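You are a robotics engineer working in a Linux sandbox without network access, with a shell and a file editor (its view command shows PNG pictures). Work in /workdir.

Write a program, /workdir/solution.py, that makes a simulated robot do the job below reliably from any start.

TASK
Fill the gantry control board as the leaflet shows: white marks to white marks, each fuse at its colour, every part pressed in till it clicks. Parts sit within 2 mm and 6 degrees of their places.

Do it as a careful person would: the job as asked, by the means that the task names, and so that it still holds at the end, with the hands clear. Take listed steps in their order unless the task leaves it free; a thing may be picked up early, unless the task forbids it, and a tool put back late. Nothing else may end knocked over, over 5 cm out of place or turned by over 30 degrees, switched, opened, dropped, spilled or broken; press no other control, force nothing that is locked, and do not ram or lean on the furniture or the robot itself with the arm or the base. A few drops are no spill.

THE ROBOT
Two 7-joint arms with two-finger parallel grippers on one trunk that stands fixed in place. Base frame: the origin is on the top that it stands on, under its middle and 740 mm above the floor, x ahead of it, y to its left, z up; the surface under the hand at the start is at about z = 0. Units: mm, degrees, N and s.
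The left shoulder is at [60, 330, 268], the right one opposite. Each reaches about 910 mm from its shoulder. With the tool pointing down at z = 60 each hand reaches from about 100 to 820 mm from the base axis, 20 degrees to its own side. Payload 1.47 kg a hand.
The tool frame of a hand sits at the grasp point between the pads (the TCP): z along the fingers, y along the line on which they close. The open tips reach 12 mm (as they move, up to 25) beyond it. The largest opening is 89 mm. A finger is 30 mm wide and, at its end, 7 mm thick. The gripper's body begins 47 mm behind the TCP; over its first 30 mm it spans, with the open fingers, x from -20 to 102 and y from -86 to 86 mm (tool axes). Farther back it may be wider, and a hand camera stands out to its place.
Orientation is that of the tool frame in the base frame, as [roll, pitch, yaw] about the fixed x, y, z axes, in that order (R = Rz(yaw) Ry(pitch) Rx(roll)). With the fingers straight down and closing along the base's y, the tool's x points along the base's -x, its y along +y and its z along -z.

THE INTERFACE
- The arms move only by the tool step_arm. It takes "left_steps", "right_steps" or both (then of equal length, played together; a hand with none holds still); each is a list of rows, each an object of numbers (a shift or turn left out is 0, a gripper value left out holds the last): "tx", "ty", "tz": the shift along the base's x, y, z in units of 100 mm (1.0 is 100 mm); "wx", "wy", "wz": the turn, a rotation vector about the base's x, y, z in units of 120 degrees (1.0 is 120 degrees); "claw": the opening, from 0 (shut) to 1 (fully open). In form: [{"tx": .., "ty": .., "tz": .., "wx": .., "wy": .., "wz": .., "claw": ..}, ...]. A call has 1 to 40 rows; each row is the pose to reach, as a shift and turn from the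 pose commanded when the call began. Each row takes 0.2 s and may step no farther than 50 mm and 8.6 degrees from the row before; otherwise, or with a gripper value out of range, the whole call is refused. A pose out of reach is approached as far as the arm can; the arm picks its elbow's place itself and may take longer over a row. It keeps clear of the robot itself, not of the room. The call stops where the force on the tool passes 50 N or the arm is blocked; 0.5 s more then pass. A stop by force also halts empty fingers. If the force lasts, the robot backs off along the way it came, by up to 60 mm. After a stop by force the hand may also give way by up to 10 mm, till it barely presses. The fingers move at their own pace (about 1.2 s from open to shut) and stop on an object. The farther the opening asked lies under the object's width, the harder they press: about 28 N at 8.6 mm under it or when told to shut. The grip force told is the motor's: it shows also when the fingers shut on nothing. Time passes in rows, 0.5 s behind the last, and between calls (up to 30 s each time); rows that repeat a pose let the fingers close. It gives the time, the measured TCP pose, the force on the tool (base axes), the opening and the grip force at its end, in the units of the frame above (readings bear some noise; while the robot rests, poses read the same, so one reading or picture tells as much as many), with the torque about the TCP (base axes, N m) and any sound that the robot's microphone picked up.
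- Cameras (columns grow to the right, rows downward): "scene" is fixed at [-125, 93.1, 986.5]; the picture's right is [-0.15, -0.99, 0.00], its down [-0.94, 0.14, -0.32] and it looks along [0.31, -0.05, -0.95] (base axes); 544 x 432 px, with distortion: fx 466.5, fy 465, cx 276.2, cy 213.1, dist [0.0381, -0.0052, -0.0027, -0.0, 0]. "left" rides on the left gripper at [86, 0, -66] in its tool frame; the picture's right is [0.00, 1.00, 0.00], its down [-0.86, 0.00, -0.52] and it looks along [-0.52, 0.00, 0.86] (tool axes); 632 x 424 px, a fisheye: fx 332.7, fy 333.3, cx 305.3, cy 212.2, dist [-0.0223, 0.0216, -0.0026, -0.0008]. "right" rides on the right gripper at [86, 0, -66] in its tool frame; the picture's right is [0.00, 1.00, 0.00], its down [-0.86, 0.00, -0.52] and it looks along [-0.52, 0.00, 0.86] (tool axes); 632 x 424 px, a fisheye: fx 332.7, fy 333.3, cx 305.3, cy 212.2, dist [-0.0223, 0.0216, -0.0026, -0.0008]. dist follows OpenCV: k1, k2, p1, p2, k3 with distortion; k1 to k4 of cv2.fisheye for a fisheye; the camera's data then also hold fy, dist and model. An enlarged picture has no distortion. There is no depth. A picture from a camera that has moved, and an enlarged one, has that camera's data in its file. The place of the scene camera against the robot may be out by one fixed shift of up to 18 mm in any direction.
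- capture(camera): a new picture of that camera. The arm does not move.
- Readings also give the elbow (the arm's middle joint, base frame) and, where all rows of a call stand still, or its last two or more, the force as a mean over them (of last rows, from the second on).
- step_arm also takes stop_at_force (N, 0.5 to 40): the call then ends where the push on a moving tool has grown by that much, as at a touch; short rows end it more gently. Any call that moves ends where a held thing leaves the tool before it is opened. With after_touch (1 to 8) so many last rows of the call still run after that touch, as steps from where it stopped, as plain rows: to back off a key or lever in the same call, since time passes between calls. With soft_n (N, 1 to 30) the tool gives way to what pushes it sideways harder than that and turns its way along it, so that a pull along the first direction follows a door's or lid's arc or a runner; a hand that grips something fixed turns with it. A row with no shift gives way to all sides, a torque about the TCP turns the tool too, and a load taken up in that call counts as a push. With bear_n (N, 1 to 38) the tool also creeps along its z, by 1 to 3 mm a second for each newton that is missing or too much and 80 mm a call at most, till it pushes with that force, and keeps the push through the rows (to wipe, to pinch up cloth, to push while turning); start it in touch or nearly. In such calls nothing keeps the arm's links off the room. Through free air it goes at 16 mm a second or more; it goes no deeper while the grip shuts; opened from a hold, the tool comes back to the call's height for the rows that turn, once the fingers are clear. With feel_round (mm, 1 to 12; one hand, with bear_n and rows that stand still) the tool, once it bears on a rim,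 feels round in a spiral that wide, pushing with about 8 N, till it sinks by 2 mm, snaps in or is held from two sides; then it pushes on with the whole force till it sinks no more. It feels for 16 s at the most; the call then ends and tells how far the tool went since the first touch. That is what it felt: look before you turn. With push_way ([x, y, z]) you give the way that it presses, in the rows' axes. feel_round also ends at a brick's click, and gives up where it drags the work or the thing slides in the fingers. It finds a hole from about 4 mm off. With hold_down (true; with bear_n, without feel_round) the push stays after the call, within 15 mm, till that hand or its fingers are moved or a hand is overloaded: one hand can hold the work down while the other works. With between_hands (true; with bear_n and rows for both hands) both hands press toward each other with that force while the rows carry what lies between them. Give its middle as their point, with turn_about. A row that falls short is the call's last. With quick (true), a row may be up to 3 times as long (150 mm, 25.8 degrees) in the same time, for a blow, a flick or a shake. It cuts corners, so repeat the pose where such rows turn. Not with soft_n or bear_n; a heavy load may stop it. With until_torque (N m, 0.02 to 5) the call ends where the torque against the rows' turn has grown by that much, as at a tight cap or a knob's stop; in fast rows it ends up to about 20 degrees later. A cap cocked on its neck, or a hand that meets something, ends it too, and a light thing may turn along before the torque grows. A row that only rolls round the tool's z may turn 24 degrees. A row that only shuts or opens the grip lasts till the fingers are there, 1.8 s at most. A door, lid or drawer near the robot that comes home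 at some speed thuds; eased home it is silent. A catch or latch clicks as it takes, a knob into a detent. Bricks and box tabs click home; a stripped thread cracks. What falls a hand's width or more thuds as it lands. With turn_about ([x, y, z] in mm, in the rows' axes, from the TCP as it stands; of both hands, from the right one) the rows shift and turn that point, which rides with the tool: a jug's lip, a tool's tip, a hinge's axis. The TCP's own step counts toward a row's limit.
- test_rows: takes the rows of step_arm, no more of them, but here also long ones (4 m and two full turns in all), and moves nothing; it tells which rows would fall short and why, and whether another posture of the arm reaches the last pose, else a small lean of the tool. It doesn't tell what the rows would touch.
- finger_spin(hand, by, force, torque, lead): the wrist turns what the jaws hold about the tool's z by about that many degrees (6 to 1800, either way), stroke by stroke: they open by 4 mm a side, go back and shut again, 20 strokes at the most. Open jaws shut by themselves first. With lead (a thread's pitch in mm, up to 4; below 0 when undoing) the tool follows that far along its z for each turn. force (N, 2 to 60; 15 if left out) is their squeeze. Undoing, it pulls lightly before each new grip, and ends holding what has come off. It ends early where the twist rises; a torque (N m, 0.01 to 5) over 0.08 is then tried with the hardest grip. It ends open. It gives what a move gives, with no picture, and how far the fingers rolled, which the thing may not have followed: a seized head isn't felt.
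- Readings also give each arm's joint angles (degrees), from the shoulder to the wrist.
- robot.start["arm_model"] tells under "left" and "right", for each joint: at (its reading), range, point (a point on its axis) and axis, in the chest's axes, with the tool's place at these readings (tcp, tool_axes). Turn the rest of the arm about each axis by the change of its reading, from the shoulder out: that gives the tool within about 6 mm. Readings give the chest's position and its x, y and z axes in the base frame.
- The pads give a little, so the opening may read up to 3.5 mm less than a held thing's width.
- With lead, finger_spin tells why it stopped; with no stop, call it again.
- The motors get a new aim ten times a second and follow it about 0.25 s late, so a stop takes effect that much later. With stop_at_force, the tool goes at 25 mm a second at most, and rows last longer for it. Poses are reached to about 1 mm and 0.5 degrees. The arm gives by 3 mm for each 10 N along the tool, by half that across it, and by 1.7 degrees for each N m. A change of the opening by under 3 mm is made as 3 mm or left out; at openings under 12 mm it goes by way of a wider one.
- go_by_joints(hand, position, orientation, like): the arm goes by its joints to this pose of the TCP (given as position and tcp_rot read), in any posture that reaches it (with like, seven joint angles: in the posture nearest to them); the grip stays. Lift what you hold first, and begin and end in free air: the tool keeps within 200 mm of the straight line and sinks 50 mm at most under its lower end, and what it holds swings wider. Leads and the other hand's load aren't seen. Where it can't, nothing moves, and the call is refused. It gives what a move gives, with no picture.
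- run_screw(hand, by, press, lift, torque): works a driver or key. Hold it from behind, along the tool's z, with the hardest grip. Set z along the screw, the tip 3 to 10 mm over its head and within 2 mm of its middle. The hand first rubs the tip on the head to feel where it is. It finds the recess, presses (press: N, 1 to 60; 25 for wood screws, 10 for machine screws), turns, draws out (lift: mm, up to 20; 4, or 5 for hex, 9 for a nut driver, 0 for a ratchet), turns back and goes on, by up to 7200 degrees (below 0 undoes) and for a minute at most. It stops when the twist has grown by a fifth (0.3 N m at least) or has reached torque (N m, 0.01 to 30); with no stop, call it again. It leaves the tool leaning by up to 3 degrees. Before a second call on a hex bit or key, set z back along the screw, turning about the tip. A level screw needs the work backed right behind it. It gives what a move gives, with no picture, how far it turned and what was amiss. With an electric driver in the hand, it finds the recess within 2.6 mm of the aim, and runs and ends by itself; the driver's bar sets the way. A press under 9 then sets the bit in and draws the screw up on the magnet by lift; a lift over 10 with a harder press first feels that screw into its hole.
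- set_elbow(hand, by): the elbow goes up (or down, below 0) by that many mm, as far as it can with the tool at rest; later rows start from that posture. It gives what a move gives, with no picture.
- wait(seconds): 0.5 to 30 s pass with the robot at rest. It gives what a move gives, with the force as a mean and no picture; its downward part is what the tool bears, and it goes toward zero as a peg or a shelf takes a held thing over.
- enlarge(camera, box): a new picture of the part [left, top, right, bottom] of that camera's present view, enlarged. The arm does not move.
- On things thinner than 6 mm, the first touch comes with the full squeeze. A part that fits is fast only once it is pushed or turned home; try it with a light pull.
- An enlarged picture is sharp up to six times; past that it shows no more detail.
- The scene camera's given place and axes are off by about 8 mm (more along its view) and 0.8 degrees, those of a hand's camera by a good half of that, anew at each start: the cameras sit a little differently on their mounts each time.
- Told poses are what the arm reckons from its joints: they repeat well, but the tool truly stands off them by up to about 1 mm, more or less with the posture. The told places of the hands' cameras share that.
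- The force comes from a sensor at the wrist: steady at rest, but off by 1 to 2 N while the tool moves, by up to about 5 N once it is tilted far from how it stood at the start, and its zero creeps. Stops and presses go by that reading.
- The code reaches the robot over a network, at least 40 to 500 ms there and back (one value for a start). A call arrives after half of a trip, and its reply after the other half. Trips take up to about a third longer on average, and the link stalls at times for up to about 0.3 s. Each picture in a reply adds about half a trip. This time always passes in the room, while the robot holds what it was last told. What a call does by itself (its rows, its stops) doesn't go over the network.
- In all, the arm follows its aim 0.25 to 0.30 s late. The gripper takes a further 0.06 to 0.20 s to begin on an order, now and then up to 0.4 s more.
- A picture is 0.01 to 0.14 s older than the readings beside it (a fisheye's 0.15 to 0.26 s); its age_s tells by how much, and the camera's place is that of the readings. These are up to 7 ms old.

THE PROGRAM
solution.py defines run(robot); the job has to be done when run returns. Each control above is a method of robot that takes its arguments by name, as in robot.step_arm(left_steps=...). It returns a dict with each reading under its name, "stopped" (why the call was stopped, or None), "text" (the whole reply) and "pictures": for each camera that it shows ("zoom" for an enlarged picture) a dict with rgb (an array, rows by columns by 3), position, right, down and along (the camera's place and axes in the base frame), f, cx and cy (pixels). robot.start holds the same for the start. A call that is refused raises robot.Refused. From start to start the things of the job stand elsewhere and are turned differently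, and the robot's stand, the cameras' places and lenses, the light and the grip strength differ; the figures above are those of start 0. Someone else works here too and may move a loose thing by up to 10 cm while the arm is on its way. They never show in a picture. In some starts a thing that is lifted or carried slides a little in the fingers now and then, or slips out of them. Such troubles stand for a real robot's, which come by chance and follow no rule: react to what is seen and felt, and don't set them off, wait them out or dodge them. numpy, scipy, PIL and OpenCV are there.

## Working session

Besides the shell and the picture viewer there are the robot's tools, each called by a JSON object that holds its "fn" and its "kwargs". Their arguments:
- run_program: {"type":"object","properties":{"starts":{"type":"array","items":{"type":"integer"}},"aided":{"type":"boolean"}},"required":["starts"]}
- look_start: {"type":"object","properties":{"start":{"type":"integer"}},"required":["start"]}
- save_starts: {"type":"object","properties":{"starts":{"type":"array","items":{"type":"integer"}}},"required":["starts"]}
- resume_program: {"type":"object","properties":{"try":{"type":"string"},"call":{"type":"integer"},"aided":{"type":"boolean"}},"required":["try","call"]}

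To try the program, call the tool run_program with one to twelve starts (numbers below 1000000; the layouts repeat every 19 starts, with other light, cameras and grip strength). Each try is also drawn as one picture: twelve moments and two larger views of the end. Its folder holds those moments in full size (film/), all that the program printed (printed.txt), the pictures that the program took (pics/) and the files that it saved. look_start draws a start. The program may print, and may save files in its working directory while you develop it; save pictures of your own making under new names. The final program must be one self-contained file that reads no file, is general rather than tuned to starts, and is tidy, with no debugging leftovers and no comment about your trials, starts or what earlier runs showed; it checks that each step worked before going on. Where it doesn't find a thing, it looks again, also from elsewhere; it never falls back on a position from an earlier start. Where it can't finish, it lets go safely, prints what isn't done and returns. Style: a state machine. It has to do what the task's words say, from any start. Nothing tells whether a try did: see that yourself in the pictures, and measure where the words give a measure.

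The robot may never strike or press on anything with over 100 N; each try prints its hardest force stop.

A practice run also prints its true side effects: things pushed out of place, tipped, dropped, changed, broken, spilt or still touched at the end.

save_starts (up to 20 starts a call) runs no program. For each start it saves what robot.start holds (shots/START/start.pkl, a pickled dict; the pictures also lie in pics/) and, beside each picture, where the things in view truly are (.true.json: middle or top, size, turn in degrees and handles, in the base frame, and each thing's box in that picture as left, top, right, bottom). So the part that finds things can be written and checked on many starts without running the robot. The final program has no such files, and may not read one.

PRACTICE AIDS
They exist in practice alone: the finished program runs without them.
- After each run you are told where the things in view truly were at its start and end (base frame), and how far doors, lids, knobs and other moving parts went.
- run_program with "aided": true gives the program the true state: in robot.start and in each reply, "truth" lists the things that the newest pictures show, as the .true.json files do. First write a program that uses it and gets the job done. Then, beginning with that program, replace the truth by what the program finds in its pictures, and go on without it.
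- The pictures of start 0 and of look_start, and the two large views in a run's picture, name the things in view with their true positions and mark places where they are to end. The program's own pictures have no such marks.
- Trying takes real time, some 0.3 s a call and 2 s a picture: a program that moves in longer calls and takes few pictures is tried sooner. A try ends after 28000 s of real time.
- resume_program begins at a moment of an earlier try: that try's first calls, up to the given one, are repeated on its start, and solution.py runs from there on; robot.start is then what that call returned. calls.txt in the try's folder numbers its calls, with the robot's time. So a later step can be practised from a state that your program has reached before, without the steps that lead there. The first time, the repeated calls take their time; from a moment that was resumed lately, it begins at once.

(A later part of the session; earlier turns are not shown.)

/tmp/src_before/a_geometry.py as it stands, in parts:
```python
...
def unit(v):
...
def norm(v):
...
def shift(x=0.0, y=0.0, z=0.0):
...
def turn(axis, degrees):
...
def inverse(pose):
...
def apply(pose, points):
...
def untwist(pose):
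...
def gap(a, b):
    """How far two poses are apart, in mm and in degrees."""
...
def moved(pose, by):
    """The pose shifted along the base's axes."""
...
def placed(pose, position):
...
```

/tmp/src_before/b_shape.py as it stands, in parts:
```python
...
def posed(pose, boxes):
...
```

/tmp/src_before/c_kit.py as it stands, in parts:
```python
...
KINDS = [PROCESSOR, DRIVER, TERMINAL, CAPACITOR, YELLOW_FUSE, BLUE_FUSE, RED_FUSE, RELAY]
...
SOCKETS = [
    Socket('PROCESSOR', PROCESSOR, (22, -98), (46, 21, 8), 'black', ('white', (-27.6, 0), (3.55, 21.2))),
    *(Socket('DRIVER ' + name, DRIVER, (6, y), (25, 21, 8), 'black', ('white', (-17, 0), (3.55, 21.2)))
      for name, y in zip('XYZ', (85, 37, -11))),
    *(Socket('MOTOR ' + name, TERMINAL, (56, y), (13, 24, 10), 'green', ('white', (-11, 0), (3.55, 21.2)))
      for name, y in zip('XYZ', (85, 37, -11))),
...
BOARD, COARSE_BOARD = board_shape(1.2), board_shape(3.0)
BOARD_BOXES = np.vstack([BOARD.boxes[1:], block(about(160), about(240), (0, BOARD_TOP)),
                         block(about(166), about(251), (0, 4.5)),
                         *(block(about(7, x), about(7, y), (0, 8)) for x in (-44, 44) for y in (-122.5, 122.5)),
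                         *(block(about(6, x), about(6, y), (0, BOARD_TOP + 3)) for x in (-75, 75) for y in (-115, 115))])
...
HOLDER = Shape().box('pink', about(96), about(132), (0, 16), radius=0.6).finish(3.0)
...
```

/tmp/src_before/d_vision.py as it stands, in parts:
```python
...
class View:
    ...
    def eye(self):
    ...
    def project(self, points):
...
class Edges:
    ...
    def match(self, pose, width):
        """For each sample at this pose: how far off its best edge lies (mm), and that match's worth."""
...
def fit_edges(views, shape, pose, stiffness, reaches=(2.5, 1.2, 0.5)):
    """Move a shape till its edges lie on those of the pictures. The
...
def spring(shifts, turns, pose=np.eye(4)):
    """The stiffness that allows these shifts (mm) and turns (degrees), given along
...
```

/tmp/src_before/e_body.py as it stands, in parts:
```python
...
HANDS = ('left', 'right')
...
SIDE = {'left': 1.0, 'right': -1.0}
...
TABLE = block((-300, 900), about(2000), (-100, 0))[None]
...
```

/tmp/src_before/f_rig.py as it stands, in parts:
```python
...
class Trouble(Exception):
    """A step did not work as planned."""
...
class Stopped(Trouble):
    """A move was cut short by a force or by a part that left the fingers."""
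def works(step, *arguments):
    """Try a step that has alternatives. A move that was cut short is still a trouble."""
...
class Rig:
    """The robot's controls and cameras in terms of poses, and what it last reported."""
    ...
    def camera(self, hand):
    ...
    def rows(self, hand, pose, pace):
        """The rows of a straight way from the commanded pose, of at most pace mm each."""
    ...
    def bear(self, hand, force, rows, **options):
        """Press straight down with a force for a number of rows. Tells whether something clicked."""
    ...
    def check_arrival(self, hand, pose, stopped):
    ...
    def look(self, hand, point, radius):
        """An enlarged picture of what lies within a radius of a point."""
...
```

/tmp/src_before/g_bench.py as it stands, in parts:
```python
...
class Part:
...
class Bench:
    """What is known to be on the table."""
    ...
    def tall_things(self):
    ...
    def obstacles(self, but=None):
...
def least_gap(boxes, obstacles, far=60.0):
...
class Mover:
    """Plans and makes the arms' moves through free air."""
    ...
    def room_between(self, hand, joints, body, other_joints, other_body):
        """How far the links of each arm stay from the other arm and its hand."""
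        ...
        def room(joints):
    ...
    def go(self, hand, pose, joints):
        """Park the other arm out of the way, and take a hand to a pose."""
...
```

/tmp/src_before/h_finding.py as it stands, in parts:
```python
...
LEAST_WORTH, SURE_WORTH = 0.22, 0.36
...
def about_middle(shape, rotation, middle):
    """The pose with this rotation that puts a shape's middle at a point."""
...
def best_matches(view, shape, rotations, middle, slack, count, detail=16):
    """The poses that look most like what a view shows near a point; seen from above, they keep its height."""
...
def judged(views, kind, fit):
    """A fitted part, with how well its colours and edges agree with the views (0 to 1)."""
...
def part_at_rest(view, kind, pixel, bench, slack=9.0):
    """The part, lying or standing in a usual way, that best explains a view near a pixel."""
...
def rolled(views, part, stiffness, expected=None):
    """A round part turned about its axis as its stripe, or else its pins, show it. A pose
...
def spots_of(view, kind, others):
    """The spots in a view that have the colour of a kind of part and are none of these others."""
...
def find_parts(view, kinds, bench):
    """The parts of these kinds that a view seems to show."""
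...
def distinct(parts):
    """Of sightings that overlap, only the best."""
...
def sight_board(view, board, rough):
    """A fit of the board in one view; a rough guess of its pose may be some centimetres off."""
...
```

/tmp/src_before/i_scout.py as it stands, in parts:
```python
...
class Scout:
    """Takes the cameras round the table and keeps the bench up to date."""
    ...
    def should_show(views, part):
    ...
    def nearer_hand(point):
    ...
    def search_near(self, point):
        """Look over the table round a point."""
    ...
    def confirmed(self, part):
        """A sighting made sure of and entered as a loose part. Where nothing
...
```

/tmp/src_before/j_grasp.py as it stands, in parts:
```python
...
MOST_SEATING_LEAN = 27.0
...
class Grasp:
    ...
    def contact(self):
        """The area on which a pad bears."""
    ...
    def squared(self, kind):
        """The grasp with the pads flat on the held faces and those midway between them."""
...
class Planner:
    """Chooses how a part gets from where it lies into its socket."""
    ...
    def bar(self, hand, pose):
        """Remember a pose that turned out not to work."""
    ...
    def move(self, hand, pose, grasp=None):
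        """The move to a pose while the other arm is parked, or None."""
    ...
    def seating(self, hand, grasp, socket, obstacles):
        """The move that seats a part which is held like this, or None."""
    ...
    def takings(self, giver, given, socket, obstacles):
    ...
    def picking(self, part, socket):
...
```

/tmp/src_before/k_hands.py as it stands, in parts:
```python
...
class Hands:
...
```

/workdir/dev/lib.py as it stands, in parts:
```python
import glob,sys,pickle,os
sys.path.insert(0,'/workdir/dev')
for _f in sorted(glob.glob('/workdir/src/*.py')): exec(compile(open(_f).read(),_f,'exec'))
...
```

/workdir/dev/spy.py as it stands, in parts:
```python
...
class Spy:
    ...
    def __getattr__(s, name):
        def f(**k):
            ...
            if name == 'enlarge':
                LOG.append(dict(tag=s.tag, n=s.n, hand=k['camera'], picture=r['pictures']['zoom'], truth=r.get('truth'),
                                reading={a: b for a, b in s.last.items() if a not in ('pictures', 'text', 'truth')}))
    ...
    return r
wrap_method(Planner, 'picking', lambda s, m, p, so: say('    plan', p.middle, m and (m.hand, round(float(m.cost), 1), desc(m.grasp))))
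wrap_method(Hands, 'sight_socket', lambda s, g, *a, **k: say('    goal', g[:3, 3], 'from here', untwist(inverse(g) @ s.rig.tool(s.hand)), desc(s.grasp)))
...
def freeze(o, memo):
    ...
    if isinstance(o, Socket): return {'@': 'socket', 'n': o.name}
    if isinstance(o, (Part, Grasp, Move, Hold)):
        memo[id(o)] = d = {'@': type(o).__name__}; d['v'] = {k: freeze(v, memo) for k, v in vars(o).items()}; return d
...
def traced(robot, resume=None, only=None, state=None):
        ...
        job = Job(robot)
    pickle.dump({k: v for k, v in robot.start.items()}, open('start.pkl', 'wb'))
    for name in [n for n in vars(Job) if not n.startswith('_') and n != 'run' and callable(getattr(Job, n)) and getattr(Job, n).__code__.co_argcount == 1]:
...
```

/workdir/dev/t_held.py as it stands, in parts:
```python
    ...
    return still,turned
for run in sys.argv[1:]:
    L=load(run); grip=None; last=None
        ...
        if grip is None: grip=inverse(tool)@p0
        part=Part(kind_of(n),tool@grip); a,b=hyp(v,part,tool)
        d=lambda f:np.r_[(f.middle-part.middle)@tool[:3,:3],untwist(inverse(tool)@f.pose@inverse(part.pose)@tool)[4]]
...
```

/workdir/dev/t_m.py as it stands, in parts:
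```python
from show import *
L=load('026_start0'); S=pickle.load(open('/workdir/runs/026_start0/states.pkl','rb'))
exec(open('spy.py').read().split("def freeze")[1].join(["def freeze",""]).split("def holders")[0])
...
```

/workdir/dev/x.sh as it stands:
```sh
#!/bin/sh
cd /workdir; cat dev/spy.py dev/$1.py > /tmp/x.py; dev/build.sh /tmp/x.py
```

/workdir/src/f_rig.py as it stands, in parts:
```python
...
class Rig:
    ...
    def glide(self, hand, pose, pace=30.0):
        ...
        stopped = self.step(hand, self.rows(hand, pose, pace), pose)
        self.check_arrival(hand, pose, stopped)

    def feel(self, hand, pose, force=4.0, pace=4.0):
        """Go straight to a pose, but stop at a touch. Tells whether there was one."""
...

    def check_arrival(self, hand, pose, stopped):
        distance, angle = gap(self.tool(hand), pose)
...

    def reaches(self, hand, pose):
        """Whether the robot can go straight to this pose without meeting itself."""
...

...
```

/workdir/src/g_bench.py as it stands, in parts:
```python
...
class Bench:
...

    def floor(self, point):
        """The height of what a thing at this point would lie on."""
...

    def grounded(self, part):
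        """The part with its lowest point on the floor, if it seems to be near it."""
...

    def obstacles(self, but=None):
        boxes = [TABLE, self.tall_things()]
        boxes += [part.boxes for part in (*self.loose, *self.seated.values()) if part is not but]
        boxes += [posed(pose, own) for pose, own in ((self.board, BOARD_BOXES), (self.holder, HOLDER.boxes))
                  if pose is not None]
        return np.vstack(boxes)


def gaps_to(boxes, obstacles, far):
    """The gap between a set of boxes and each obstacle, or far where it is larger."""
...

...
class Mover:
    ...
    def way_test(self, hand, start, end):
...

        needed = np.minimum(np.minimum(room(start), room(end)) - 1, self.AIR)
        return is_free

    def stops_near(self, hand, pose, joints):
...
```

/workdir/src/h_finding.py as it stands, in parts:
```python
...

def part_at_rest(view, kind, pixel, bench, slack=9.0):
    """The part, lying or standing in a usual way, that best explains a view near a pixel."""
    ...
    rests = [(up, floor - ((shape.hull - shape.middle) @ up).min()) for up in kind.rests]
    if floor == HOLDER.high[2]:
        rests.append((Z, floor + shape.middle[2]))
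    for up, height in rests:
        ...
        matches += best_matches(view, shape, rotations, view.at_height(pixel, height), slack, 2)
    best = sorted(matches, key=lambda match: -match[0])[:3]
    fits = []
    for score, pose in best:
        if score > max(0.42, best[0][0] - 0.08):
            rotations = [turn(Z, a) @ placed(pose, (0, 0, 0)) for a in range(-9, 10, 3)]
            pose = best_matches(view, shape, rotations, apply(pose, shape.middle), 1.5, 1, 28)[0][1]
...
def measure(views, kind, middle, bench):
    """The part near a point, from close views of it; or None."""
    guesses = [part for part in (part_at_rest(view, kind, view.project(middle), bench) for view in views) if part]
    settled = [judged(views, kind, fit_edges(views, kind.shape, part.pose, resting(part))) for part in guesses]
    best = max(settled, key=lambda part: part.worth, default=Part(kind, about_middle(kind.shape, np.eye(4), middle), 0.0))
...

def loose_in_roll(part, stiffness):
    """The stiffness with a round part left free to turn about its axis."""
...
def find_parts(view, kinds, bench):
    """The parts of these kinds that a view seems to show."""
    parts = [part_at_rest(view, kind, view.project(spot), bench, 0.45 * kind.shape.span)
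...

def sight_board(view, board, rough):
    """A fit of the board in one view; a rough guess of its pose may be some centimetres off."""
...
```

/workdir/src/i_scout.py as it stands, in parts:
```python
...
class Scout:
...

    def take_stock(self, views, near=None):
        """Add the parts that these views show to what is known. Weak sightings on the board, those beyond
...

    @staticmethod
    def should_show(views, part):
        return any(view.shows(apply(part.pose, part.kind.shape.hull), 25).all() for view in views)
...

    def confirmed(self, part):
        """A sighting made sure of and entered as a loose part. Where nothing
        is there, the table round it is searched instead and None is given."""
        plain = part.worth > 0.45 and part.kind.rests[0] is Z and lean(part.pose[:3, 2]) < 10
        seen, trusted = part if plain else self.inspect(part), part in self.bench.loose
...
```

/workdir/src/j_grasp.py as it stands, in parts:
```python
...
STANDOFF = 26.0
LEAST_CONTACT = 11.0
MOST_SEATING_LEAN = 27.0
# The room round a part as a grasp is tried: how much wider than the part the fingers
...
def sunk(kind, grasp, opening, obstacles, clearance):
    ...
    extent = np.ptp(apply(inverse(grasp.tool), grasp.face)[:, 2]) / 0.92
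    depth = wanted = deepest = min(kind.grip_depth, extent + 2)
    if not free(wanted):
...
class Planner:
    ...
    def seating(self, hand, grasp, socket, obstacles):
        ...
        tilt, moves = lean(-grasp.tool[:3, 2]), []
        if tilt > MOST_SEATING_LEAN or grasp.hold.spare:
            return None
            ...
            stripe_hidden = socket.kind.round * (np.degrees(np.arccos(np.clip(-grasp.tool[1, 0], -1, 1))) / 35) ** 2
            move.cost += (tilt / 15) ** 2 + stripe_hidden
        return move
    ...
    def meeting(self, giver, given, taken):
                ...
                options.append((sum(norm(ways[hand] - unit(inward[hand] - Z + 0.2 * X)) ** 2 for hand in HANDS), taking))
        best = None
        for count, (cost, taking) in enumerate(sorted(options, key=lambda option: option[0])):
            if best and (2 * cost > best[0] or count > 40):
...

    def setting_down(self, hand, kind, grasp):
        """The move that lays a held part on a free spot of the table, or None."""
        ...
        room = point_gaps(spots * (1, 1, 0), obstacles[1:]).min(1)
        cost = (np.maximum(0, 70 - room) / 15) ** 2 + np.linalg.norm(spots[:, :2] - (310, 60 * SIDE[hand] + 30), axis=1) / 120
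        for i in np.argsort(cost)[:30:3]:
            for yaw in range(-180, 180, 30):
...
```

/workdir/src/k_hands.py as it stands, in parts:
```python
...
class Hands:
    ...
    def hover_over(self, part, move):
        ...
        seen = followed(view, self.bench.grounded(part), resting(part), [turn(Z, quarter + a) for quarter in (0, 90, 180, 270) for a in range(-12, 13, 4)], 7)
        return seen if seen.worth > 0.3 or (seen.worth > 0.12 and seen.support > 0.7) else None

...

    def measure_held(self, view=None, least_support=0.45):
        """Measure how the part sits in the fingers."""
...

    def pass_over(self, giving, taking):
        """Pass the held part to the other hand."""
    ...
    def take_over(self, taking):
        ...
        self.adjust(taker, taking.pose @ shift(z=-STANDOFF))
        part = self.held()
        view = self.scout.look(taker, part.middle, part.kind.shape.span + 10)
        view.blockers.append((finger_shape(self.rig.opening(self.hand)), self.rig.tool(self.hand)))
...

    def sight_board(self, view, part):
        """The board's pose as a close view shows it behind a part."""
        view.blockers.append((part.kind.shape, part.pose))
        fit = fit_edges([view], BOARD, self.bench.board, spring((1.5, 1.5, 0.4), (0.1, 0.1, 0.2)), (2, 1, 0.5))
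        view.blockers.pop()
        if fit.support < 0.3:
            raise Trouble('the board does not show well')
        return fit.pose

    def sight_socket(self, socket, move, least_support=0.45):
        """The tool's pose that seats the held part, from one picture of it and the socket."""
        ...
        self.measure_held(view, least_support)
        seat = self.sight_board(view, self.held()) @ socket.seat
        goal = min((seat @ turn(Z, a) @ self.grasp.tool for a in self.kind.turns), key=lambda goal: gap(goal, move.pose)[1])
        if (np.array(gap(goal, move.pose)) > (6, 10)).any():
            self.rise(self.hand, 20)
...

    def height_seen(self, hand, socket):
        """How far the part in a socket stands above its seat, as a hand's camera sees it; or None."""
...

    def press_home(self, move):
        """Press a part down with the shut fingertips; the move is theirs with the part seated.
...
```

```bash
cd /workdir; cat > dev/ed.py <<'E'
import glob
def path(f): return '/workdir/'+f if '/' in f else glob.glob(f'/workdir/src/{f}*.py')[0]
def sub(f,a,b,n=1):
    f=path(f); s=open(f).read(); assert a in s,(f,a); open(f,'w').write(s.replace(a,b) if n==0 else s.replace(a,b,n))
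def between(f,a,b,new):
    f=path(f); s=open(f).read(); i=s.index(a); j=s.index(b,i) if b else len(s); open(f,'w').write(s[:i]+new+s[j:])
E
python - <<'E'
import sys; sys.path.insert(0,'dev')
from ed import *
# rig
sub('f', """        self.check_arrival(hand, pose, stopped)

    def feel""", """        self.check_arrival(hand, pose, stopped, 8.0)

    def feel""")
between('f', "    def check_arrival", "    def reaches", '''    def check_arrival(self, hand, pose, stopped, slack=3.0):
        distance, angle = gap(self.tool(hand), pose)
        if stopped or max(distance, angle) > 2.0:
            self.aim[hand] = self.tool(hand)
        if stopped:
            raise Stopped(f'the {hand} hand was {stopped}')
        if max(distance, angle) > slack:
            raise Trouble(f'the {hand} hand ends {distance:.0f} mm from its aim')

''')
# bench
between('g', "    def floor(self", "    def grounded", '''    def furniture(self):
        """The boxes of the table, the board and the holder."""
        return np.vstack([TABLE] + [posed(pose, own) for pose, own in ((self.board, BOARD_BOXES), (self.holder, HOLDER.boxes))
                                    if pose is not None])

    def floor(self, point):
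        """The height of what a thing at this point would lie on."""
        boxes = self.furniture()
        local = ((point - boxes[:, :3])[:, None] @ boxes[:, 6:].reshape(-1, 3, 3))[:, 0]
        return (boxes[:, 2] + boxes[:, 5])[(np.abs(local) < boxes[:, 3:6])[:, :2].all(1)].max(initial=0.0)

    def off_board(self, point):
        """How far a point lies beside the board."""
        return norm(np.maximum(np.abs(apply(inverse(self.board), point)) - BOARD.high, 0)[:2])

''')
between('g', "    def obstacles(self", "def gaps_to", '''    def obstacles(self, but=None):
        """The boxes of all that is known, the table's first."""
        parts = [part.boxes for part in (*self.loose, *self.seated.values()) if part is not but]
        return np.vstack([self.furniture(), self.tall_things(), *parts])


''')
sub('g', """        needed = np.minimum(np.minimum(room(start), room(end)) - 1, self.AIR)
""", """        needed = np.minimum(np.minimum(room(start), room(end)) - 1, self.AIR)
        needed[-2:] -= 5
""")
# finding
sub('h', "def part_at_rest(view, kind, pixel, bench, slack=9.0):", "def part_at_rest(view, kind, pixel, bench, slack=9.0, thorough=False):")
sub('h', "    if floor == HOLDER.high[2]:\n", "    if floor >= HOLDER.high[2]:\n")
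sub('h', """    best = sorted(matches, key=lambda match: -match[0])[:3]
    fits = []
    for score, pose in best:
        if score > max(0.42, best[0][0] - 0.08):
""", """    best = sorted(matches, key=lambda match: -match[0])[:10 if thorough else 3]
    fits = []
    for score, pose in best:
        if score > (0.3 if thorough else max(0.42, best[0][0] - 0.08)):
""")
sub('h', "    guesses = [part for part in (part_at_rest(view, kind, view.project(middle), bench) for view in views) if part]\n", "    guesses = [part for part in (part_at_rest(view, kind, view.project(middle), bench, 9, True) for view in views) if part]\n")
sub('h', "def loose_in_roll(", '''def in_fingers(view, part, tool, play):
    """A held part fitted anew; play is how far it may have turned unnoticed. It is taken
    to sit as before, unless the view plainly shows that it has slid or turned."""
    shape, ray, closing = part.kind.shape, unit(part.middle - view.eye), tool[:3, 1]

    def stiffness(turning):
        return loose_in_roll(part, spring((1.2, 0.4, 1.2), (0.2, turning, 0.2), inverse(tool) @ part.pose))

    def fitted(pose, turning):
        return judged([view], part.kind, fit_edges([view], shape, pose, stiffness(turning), (1.6, 0.9, 0.5)))

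    def slid(angles):
        rotations = [turn(closing, a) @ placed(part.pose, (0, 0, 0)) for a in angles]
        for _, pose in best_matches(view, shape, rotations, part.middle, 8, 2, 26):
            across = np.cross(apply(pose, shape.middle) - view.eye, closing)
            slide = across @ (view.eye - part.middle) / (across @ tool[:3, 2])
            yield about_middle(shape, pose, part.middle + slide * tool[:3, 2])

    def preferred(old, poses, turning, gain, more_support):
        new = max((fitted(pose, turning) for pose in poses), key=lambda found: found.worth)
        return new if new.worth > gain * old.worth and new.support > old.support + more_support else old

    # Along the line of sight the old place is the surer one.
    best = fitted(part.pose, play)
    best.pose = moved(best.pose, -0.8 * ((best.middle - part.middle) @ ray) * ray)
    best = preferred(best, slid([0]), play, 1.06, -0.01)
    if best.support < 0.72:
        best = preferred(best, [*slid(range(-40, 41, 5)), *(moved(best.pose, d * ray) for d in (-10, -5, 5, 10))], 3, 1.15, 0.08)
    return rolled([view], best, stiffness(play), part.pose) if part.kind.round else best


def loose_in_roll(''')
sub('h', """    \"\"\"The parts of these kinds that a view seems to show.\"\"\"""", """    \"\"\"The parts of these kinds that a view seems to show.\"\"\"""")
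# scout
between('i', "    def take_stock", "    @staticmethod\n    def should_show", '''    def chance(self, part):
        """How far a sighting is to be believed: less on the crowded board, beyond
        the own bench, and where nothing was found before."""
        misleading = self.bench.off_board(part.middle) == 0 or not -370 < part.middle[1] - self.bench.board[1, 3] < 320
        wrong = sum(part.kind is other.kind and norm((part.middle - other.middle)[:2]) < 12 for other in self.mistaken)
        return 0.6 ** (misleading + wrong)

    def take_stock(self, views, near=None):
        """Add the parts that these views show to what is known. Weak sightings, those beyond the
        number still missing and mere spots in the colour of a missing part are kept as doubtful."""
        missing = [socket.kind for socket in SOCKETS if socket not in self.bench.seated]
        seen = [part for view in views for part in find_parts(view, [kind for kind in KINDS if kind in missing], self.bench)]
        known, self.bench.loose, self.bench.doubtful = self.bench.loose, [], []
        for part in seen + known:
            part.worth *= self.chance(part) if part in seen else 0.5 if self.should_show(views, part) else 1.0
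        for part in distinct(seen + known):
            if part.kind in missing and (part.worth > LEAST_WORTH or part in known):
                missing.remove(part.kind)
                self.bench.loose.append(part)
            elif part in seen:
                self.bench.doubtful.append(part)
        for kind in KINDS:
            self.bench.doubtful += self.guesses(views, kind, near) if kind in missing else []

    def guesses(self, views, kind, near):
        """Where a part might lie that has the look of none at rest; the nearer to a point, the likelier."""
        guesses = []
        others = [*self.bench.seated.values(), *self.bench.loose, *(part for part in self.bench.doubtful if part.kind is kind)]
        for spot, strength in (found for view in views for found in spots_of(view, kind, others)):
            guess = Part(kind, about_middle(kind.shape, np.eye(4), np.r_[spot[:2], self.bench.floor(spot) + 0.4 * kind.shape.span]))
            nearness = 1.0 if near is None else np.exp(-norm((spot - near)[:2]) / 100)
            guesses.append(replace(guess, worth=LEAST_WORTH * min(2 * strength, 1.0) * nearness * self.chance(guess) ** 2))
        return [guess for guess in distinct(guesses)[:3] if guess.worth > 0.01]

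''')
sub('i', '''    def confirmed(self, part):
        """A sighting made sure of and entered as a loose part. Where nothing
        is there, the table round it is searched instead and None is given."""
        plain = part.worth > 0.45 and''', '''    def confirmed(self, part, careful):
        """A sighting made sure of and entered as a loose part. Where nothing
        is there, the table round it is searched instead and None is given."""
        plain = not careful and part.worth > 0.45 and''')
# grasps
sub('j', "LEAST_CONTACT = 11.0\n", "LEAST_CONTACT, LEAST_SEATING_CONTACT = 11.0, 30.0\n")
sub('j', "min(kind.grip_depth, extent + 2)", "min(kind.grip_depth, extent + (4 if kind.round else 2))")
sub('j', "if tilt > MOST_SEATING_LEAN or grasp.hold.spare:", "if tilt > MOST_SEATING_LEAN or grasp.hold.spare or grasp.contact() < LEAST_SEATING_CONTACT:")
sub('j', "move.cost += (tilt / 15) ** 2 + stripe_hidden", "move.cost += (tilt / 15) ** 2 + (45 / grasp.contact()) ** 2 + stripe_hidden")
between('j', "        best = None\n        for count, (cost, taking)", "    def setting_down", '''        places = [np.array([x, y, z]) for x, z in ((290, 105), (290, 150), (260, 210)) for y in (0, -60, -120)]
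        risks = [place[2] / 100 + abs(place[1]) / 150 + max(0, 1.5 - self.bench.off_board(place) / 40) for place in places]
        best = None
        for count, (cost, taking) in enumerate(sorted(options, key=lambda option: option[0])):
            for risk, place in sorted(zip(risks, places), key=lambda option: option[0]):
                if best and (2 * cost + risk > best[0] - 0.5 or count > 40):
                    break
                poses = {taker: placed(taking, place), giver: placed(taking, place) @ to_giver}
                bodies = {taker: taken.boxes(), giver: given.boxes(given.hold.width + 9)}
                if all(least_gap(posed(poses[hand], bodies[hand]), obstacles) > Mover.AIR + 3 for hand in HANDS):
                    moves = [self.move(giver, poses[giver], given), self.move(taker, poses[taker], taken)]
                    if all(moves) and self.mover.room_between(
                            giver, moves[0].joints, bodies[giver], moves[1].joints, bodies[taker]) > Mover.AIR:
                        total = 2 * cost + risk + sum(move.cost for move in moves)
                        best = min(best or (np.inf,), (total, *moves), key=lambda option: option[0])
        return best and best[1:]

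''')
sub('j', """        cost = (np.maximum(0, 70 - room) / 15) ** 2 + np.linalg.norm(spots[:, :2] - (310, 60 * SIDE[hand] + 30), axis=1) / 120
""", """        from_foot = np.min([np.linalg.norm(spots - arm.foot, axis=1) for arm in self.rig.arms.values()], axis=0)
        cost = ((np.maximum(0, 70 - room) / 15) ** 2 + (np.maximum(0, 260 - from_foot) / 50) ** 2
                + np.linalg.norm(spots[:, :2] - (310, 60 * SIDE[hand] + 30), axis=1) / 120)
""")
# hands
sub('k', "        return seen if seen.worth > 0.3 or (seen.worth > 0.12 and seen.support > 0.7) else None", "        return seen if (seen.worth > 0.25 and seen.support > 0.52) or (seen.worth > 0.12 and seen.support > 0.7) else None")
between('k', "    def measure_held", "    def pass_over", '''    def measure_held(self, play, view=None, least_support=0.52):
        """Measure how the part sits in the fingers."""
        self.grasp = self.grasp.squared(self.kind)
        part, tool = self.held(), self.rig.tool(self.hand)
        view = view or self.scout.look(self.hand, part.middle, part.kind.shape.span + 8)
        self.check_hold()
        seen = in_fingers(view, part, tool, play)
        if seen.support < least_support:
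            raise Trouble(f'the {part.kind.name} does not show in the {self.hand} hand as it should')
        self.note_hold(self.hand, self.kind, replace(self.grasp, tool=inverse(seen.pose) @ tool))

''')
between('k', "    def sight_socket", "    def height_seen", '''    def sight_socket(self, socket, move, play=0.3, least_support=0.5):
        """The tool's pose that seats the held part, from one picture of it and the socket."""
        view = self.scout.look(self.hand, (self.held().middle + apply(self.bench.board, socket.seat[:3, 3])) / 2, 46)
        self.measure_held(play, view, least_support)
        seat = self.sight_board(view, self.held()) @ socket.seat
        goal = min((seat @ turn(Z, a) @ self.grasp.tool for a in self.kind.turns), key=lambda goal: gap(goal, move.pose)[1])
        if (np.array(gap(goal, move.pose)) > (6, 10)).any():
            self.rise(self.hand, 20)
            raise Trouble(f'the {self.kind.name} has shifted in the {self.hand} hand')
        return goal

    def insert(self, socket, move):
        """Put the held part into a socket and press it. Tells whether it clicked."""
        hand, pins, play = self.hand, -self.kind.shape.low[2], 0.3
        self.mover.go(*self.short_of(move, (pins + 10) * Z))
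        goal = self.sight_socket(socket, move)
        for toward, force, search in self.TRIES:
            self.adjust(hand, moved(goal, (pins + 4) * Z))
            goal, play = self.sight_socket(socket, move, play), 1.5
            self.adjust(hand, moved(goal, (pins + 2.5) * Z + toward * unit(goal[:3, 0] * (1, 1, 0))))
            if self.rig.bear(hand, force, 3, feel_round=search):
                return True
            if (self.rig.tool(hand) - goal)[2, 3] < pins / 2:
                goal = self.sight_socket(socket, replace(move, pose=goal), play, 0.2)
                if (self.rig.tool(hand) - goal)[2, 3] < pins / 2:
                    return False
            self.adjust(hand, moved(self.rig.tool(hand), 8 * Z))
        self.rise(hand, 20)
        raise Trouble(f'the {self.kind.name} does not enter {socket.name}')

''')
between('k', "    def height_seen", "    def press_home", '''    def height_seen(self, socket):
        """How far the part in a socket stands above its seat, as the hand's camera sees it; or None."""
        part = self.bench.seated[socket]
        view = self.scout.look(self.hand, part.middle, 46, socket)
        board = self.sight_board(view, part)
        if board is None:
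            return None
        seat, stiffness = board @ socket.seat, spring((0.15, 0.15, 2), (1.5, 1.5, 0.5))
        seen = max((judged([view], part.kind, fit_edges([view], part.kind.shape, seat @ shift(z=z), stiffness, (1.6, 0.9, 0.5)))
                    for z in np.arange(0, 1 - part.kind.shape.low[2], 2.0)), key=lambda found: found.worth)
        return apply(inverse(seat), seen.middle)[2] - part.kind.shape.middle[2] if seen.worth > 0.25 else None

    def height_in(self, socket):
        """The same, from where the hand stands or else from two other sides; None with no part there."""
        middle = self.bench.seated[socket].middle
        height = self.height_seen(socket) if norm(self.rig.tool(self.hand)[:3, 3] - middle) < 120 else None
        for bearings in ((180, 135, 225), (90, 270, 0)):
            if height is None:
                self.hand = self.scout.nearer_hand(middle)
                if works(self.mover.face, self.hand, middle, 215, (30, 40), bearings):
                    height = self.height_seen(socket)
        return height

''')
between('k', "    def sight_board", "    def sight_socket", '''    def sight_board(self, view, part):
        """The board's pose as a close view shows it behind a part, or None."""
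        view.blockers.append((part.kind.shape, part.pose))
        fit = fit_edges([view], BOARD, self.bench.board, spring((1.5, 1.5, 0.4), (0.1, 0.1, 0.2)), (2, 1, 0.5))
        view.blockers.pop()
        return fit.pose if fit.support > 0.3 else None

''')
sub('k', """        seat = self.sight_board(view, self.held()) @ socket.seat
        goal = min((seat @ turn(Z, a) @ self.grasp.tool for a in self.kind.turns), key=lambda goal: gap(goal, move.pose)[1])
""", """        board = self.sight_board(view, self.held())
        if board is None:
            raise Trouble('the board does not show well')
        goal = min((board @ socket.seat @ turn(Z, a) @ self.grasp.tool for a in self.kind.turns),
                   key=lambda goal: gap(goal, move.pose)[1])
""")
E
sed -n 1,200p src/l_job.py > /dev/null; cat > src/l_job.py <<'E'


# --------------------------------------------------------------- the job

@dataclass
class Effort:
    """What has been spent on the present step."""
    states: int = 0
    mishaps: int = 0
    misses: int = 0
    tours: int = 0
    presses: int = 0


class Job:
    """The state machine: each state is a method that gives the next state."""

    MOST = Effort(states=90, misses=4, tours=3, presses=2)
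    # How high a seated part may seem to stand.
    HOME = 2.0

    def __init__(self, robot):
        self.rig, self.bench = Rig(robot), Bench()
        self.mover = Mover(self.rig, self.bench)
        self.scout, self.planner = Scout(self.mover), Planner(self.mover)
        self.hands = Hands(self.mover, self.scout, self.planner)
        self.socket = self.part = self.move = self.taking = self.last_seen = None
        self.agenda, self.done = SOCKETS * 2, []
        self.spent, self.clicked = Effort(), False

    def run(self):
        state = self.begin
        while state:
            self.spent.states += 1
            if self.spent.states == self.MOST.states:
                state = self.give_up
            elif self.spent.states == self.MOST.states + 10:
                state = self.finish
            try:
                state = state()
            except (Trouble, ArithmeticError, LookupError, ValueError, cv2.error) as trouble:
                print(f'{self.socket.name if self.socket else "Survey"}: {trouble}.')
                state = self.recover

    def begin(self):
        for hand in HANDS:
            works(self.rig.glide, hand, moved(self.rig.tool(hand), max(0, 320 - self.rig.tool(hand)[2, 3]) * Z))
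        return self.survey

    def survey(self):
        if self.spent.tours == self.MOST.tours:
            return self.give_up
        self.spent.tours, self.spent.misses = self.spent.tours + 1, 0
        self.scout.survey()
        return self.locate if self.socket else self.choose

    def choose(self):
        """Turn to the leaflet's next step. Steps that failed come up once more at the end."""
        self.agenda = [socket for socket in self.agenda if socket not in self.done]
        self.socket = self.agenda.pop(0) if self.agenda else None
        self.part = self.move = None
        self.spent, self.clicked = Effort(), False
        self.planner.barred.clear()
        if not self.socket:
            return self.finish
        return self.verify if self.socket in self.bench.seated else self.locate

    def locate(self):
        """Choose a loose part for the socket, and measure it closely unless it plainly stands upright."""
        kind, self.move = self.socket.kind, None
        parts = ([part for part in self.bench.loose if part.kind is kind]
                 or [part for part in self.bench.doubtful if part.kind is kind])
        if not parts or self.spent.misses == self.MOST.misses:
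            return self.survey
        self.part = max(parts, key=lambda part: part.worth)
        self.part = self.scout.confirmed(self.part, self.spent.mishaps > 0)
        self.spent.misses = 0 if self.part else self.spent.misses + 1
        return self.approach if self.part else self.locate

    def search(self):
        self.spent.mishaps += 1
        self.scout.search_near(self.last_seen)
        return self.locate

    def approach(self):
        part = self.part
        self.move = self.planner.picking(part, self.socket)
        if not self.move:
            self.planner.barred.clear()
            raise Trouble(f'the fingers have no room round the {part.kind.name}')
        seen = self.hands.hover_over(part, self.move)
        if not seen:
            self.planner.bar(self.move.hand, self.move.pose)
            part.worth, self.last_seen = 0.1, part.middle
            return self.search
        distance, angle = gap(part.pose, seen.pose)
        part.pose = seen.pose
        return self.pick if distance < 2.5 and angle < 12 else self.approach

    def pick(self):
        self.hands.pick(self.part, self.move)
        return self.route

    def route(self):
        """See how the part sits in the fingers, and choose its way from there."""
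        hands, obstacles, self.move = self.hands, self.bench.obstacles(), None
        hands.measure_held(0.8)
        self.move = self.planner.seating(hands.hand, hands.grasp, self.socket, obstacles)
        if self.move:
            return self.insert
        for taken in self.planner.takings(hands.hand, hands.grasp, self.socket, obstacles)[:2]:
            self.move, self.taking = self.planner.meeting(hands.hand, hands.grasp, taken) or (None, None)
            if self.move:
                return self.pass_over
        return self.lay_down

    def pass_over(self):
        self.hands.pass_over(self.move, self.taking)
        return self.route

    def lay_down(self):
        hands = self.hands
        self.move = self.planner.setting_down(hands.hand, hands.kind, hands.grasp)
        if not self.move:
            raise Trouble('there is no free spot on the table')
        self.part = hands.lay_down(self.move)
        return self.locate if self.spent.states < self.MOST.states else self.give_up

    def insert(self):
        self.clicked = self.hands.insert(self.socket, self.move)
        return self.release

    def release(self):
        """Leave the part in its socket."""
        self.bench.seated[self.socket] = Part(self.socket.kind, self.bench.board @ self.socket.seat)
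        self.part = self.move = None
        self.spent.presses = 0
        self.hands.let_go(7)
        return self.verify

    def verify(self):
        """A part is home when it has clicked, or been pressed once more, and shows at
        the height of its seat. One that will not go home is taken for a loose one."""
        height = self.hands.height_in(self.socket)
        if height is not None and height < self.HOME and (self.clicked or self.spent.presses):
            self.done.append(self.socket)
            return self.choose
        if height is not None and self.spent.presses < self.MOST.presses:
            return self.press
        self.last_seen, self.clicked = self.bench.seated.pop(self.socket).middle, False
        return self.search

    def press(self):
        self.spent.presses += 1
        self.move = self.planner.pressing(self.socket)
        if self.move:
            self.clicked = self.hands.press_home(self.move)
        return self.verify

    def recover(self):
        """Go on from what the hands now hold."""
        hands, move, self.move = self.hands, self.move, None
        if not self.socket:
            return self.begin
        if hands.grasp and self.rig.grip(hands.hand, 0) < 1.0:
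            self.last_seen = hands.held().middle
            if norm(hands.held().pose[:3, 3] - apply(self.bench.board, self.socket.seat[:3, 3])) < 20:
                return self.release
            hands.let_go(20)
            return self.search
        self.spent.mishaps += 1
        if move:
            self.planner.bar(move.hand, move.pose)
        if hands.grasp:
            return self.route if self.spent.mishaps % 3 and hands.grips(hands.hand, hands.grasp.hold) else self.lay_down
        if self.part:
            self.part.worth = 0.0
        return self.verify if self.socket in self.bench.seated else self.locate

    def give_up(self):
        self.spent.states = max(self.spent.states, self.MOST.states)
        if self.hands.grasp:
            return self.lay_down
        return self.choose if self.socket else self.finish

    def finish(self):
        """Leave the hands empty and clear of the work, and tell what is not done."""
        steps = [self.hands.lower_and_let_go] if self.hands.grasp else []
        for step in steps + [partial(self.mover.park, hand) for hand in HANDS]:
            try:
                step()
            except Trouble as trouble:
                print(f'Finish: {trouble}.')
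        missing = [socket.name for socket in SOCKETS if socket not in self.done]
        print('Not done: ' + ', '.join(missing) if missing else 'All parts are seated.')


def run(robot):
    Job(robot).run()
E
python - <<'E'
import sys; sys.path.insert(0,'/workdir/dev')
from ed import *
between('k', "        part = self.held()\n        self.let_go(self.grasp.hold.width + 10)", "    def sight_board", '''        self.bench.loose.append(self.held())
        self.let_go(10)
        return self.bench.loose[-1]

    def let_go(self, wider):
        """Open the fingers this much wider than the part, and lift them off it."""
        hand = self.hand
        self.rig.grip(hand, self.grasp.hold.width + wider)
        self.note_hold(hand)
        self.rise(hand, 35)

    def lower_and_let_go(self):
        """Set the held part down on whatever is under it."""
        tool = self.rig.tool(self.hand)
        self.rig.step(self.hand, self.rig.rows(self.hand, moved(tool, -tool[2, 3] * Z), 4.0), stop_at_force=4.0)
        self.let_go(10)

''')
sub('dev/spy.py', "(Part, Grasp, Move, Hold)", "(Part, Grasp, Move, Hold, Effort)")
sub('dev/spy.py', "wrap_method(Planner, 'picking'", """_in_fingers = in_fingers
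def in_fingers(view, part, tool, play):
    r = _in_fingers(view, part, tool, play)
    say(f'    held#{len(LOG)-1} {part.kind.name} worth {r.worth:.2f} sup {r.support:.2f} moved {(r.middle - part.middle) @ tool[:3,:3]} turned {untwist(inverse(tool) @ r.pose @ inverse(part.pose) @ tool)[3:]}')
    LOG[-1].setdefault('fits', []).append((part.kind.name, part.pose, r.pose, r.worth)); LOG[-1]['camera'] = view.camera
    return r
wrap_method(Planner, 'picking'""")
sub('dev/spy.py', "LOG.append(dict(tag=s.tag,", "LOG.append(dict(tag=s.tag, camera=s.job and s.job.rig.camera(k['camera']),")
sub('dev/spy.py', "    pickle.dump({k: v for k, v in robot.start.items()}", "    robot.job = job\n    pickle.dump({k: v for k, v in robot.start.items()}")
between('dev/t_held.py', "def hyp", "for run in", "")
between('dev/t_held.py', "        part=Part(", None, """        part=Part(kind_of(n),tool@grip); t=time.time(); a=in_fingers(v,part,tool,.8 if l['tag'][0]=='route' else .3); t=time.time()-t
        d=np.r_[(a.middle-part.middle)@tool[:3,:3],untwist(inverse(tool)@a.pose@inverse(part.pose)@tool)[4]]
        if np.abs(d).max()>1 or a.support<.7: print(f'{run[:3]} {i:3} {l["tag"][0]:6} {n[:9]:9} w{a.worth:.2f} s{a.support:.2f} {d.round(1)} {t:.1f}s')
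        grip=inverse(tool)@a.pose
""")
E
cd dev; OMP_NUM_THREADS=1 python t_held.py 027_start1 > /tmp/h1.txt & OMP_NUM_THREADS=1 python t_held.py 024_start0 024_start1 025_start1 026_start0 020_start4 021_start4 022_start4 023_start4 > /tmp/h2.txt; wait; cat /tmp/h1.txt /tmp/h2.txt; python t_m.py | head -7
```

```text
027  37 route  driver    w0.28 s0.68 [ 0.1 -0.   0.2  2.4] 0.2s
027  38 insert driver    w0.35 s0.61 [0.1 0.  0.1 0.2] 0.2s
027  39 insert driver    w0.27 s0.63 [-0.2 -0.  -0.2  0. ] 0.2s
027  40 insert driver    w0.16 s0.49 [-0.1 -0.  -0.  -0.1] 0.2s
027  56 route  driver    w0.58 s0.78 [-0.2  0.4  1.9  1.1] 0.1s
027  90 route  terminal  w0.56 s0.74 [ 6.4  0.2 -8.9  0.7] 0.3s
027 119 route  yellow fu w0.55 s0.70 [ 0.3 -0.6  0.1  0.8] 0.2s
024  25 insert processor w0.51 s0.68 [0.2 0.  0.1 0.1] 0.2s
024  34 route  driver    w0.51 s0.88 [-0.   0.2 -0.2 -1.3] 0.1s
024  39 route  driver    w0.52 s0.89 [-0.2  0.3  4.   0.9] 0.1s
024  61 route  terminal  w0.64 s0.85 [-0.1 -0.  -0.2 -1.9] 0.1s
024  89 insert capacitor w0.57 s0.87 [-1.  -0.1  1.2  0.1] 0.1s
024  92 route  capacitor w0.25 s0.55 [  7.1   0.5 -18.5  -2.2] 0.3s
024  99 route  capacitor w0.38 s0.74 [ 1.5  0.1 -0.4  0.9] 0.1s
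[(array([339., 376.,   9.]), np.float64(0.28)), (array([246., 119.,  21.]), np.float64(0.32)), (array([245.,  65.,  21.]), np.float64(0.3)), (array([282., 376.,   9.]), np.float64(0.27)), (array([564., 376.,   9.]), np.float64(0.26)), (array([ 303., -120.,    9.]), np.float64(0.26)), (array([186., 376.,   9.]), np.float64(0.25)), (array([242., 376.,   9.]), np.float64(0.24)), (array([606., 376.,   9.]), np.float64(0.24)), (array([369., 376.,   9.]), np.float64(0.23)), (array([481., 376.,   9.]), np.float64(0.23)), (array([537., 376.,   9.]), np.float64(0.22))]
(array([ 302.86, -118.21,    8.98]), array([ 0.99, -0.13, -0.  ]), np.float64(0.3080867379745565), np.float64(0.5096605597246994)) 0.0
(array([ 301.13, -132.78,    9.02]), array([1., 0., 0.]), np.float64(0.212796592959148), np.float64(0.2670149151115033)) 0.0
(array([ 303.49, -116.41,    9.03]), array([ 0.99, -0.13,  0.  ]), np.float64(0.5569076057139196), np.float64(0.772245905539456)) 0.0
(array([ 302.2 , -127.33,    8.97]), array([ 1.,  0., -0.]), np.float64(0.2065985669270779), np.float64(0.2624429637053813)) 0.0
(array([ 303.2 , -116.05,    9.67]), np.float64(0.4360158100281627), np.float64(0.8818973683109108))
[ 302.05 -129.85    8.31] 0.1839516528550408 0.27026718083978873Traceback (most recent call last):
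  File "/workdir/dev/t_held.py", line 4, in <module>
    L=load(run); grip=None; last=None
  File "/workdir/dev/lib.py", line 21, in load
    L=_load(run)
  File "/workdir/dev/lib.py", line 26, in _load
    return pickle.load(open(glob.glob(f'/workdir/runs/{run}*/log.pkl')[0] if not os.path.isdir(f'/workdir/runs/{run}') else f'/workdir/runs/{run}/log.pkl','rb'))
                       ~~~~^^^^^^^^^^^^^^^^^^^^^^^^^^^^^^^^^^^^^^^^^^^^^^^^^^^^^^^^^^^^^^^^^^^^^^^^^^^^^^^^^^^^^^^^^^^^^^^^^^^^^^^^^^^^^^^^^^^^^^^^^^^^^^^^^^^^^
FileNotFoundError: [Errno 2] No such file or directory: '/workdir/runs/020_start4/log.pkl'
```

```bash
cd /workdir && wc -l src/*.py && ls dev runs && cat dev/go.sh dev/build.sh
```

```text
   107 src/a_geometry.py
   176 src/b_shape.py
   181 src/c_kit.py
   154 src/d_vision.py
   123 src/e_body.py
   151 src/f_rig.py
   264 src/g_bench.py
   395 src/h_finding.py
   142 src/i_scout.py
   249 src/j_grasp.py
   237 src/k_hands.py
   199 src/l_job.py
  2378 total
dev:
__pycache__
at.py
ba0.py
build.sh
ed.py
fb.py
fitdims.py
fp.py
go.sh
h.py
kin0.py
lib.py
mont.py
show.py
spy.py
t_bench.py
t_cal.py
t_flat.py
t_follow.py
t_held.py
t_ik.py
t_kin.py
t_m.py
t_miss.py
t_moves.py
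t_parts.py
t_parts2.py
t_plan.py
t_r8.py
t_roll.py
t_self.py
t_self2.py
t_stripe.py
t_stripe2.py
t_stripe3.py
t_why.py
tab.py
tr.sh
x.sh
x_ref.py
x_round.py
x_scan.py
x_self.py
x_survey.py

runs:
002_start1
003_start4
004_start4
005_start4
006_start4
007_start4
008_start11
009_start11
010_start12
010_start13
011_start13
012_start13
013_start11
013_start15
013_start18
013_start2
013_start6
013_start8
014_start11
014_start6
015_start4
016_start4
017_start4
018_start4
019_start4
020_start4
021_start4
022_start4
023_start4
024_start0
024_start1
025_start1
026_start0
027_start1
#!/bin/sh
# go.sh "args of traced": builds solution.py with the tracing wrapper
cd /workdir; (cat dev/spy.py; echo "def run(robot): traced(robot, $1)") > /tmp/x.py; dev/build.sh /tmp/x.py
#!/bin/sh
# build.sh [extra.py]: concatenates the sources (and an optional experiment) into solution.py
cd /workdir && cat src/*.py $1 > solution.py && python -m py_compile solution.py && wc -l solution.py
```

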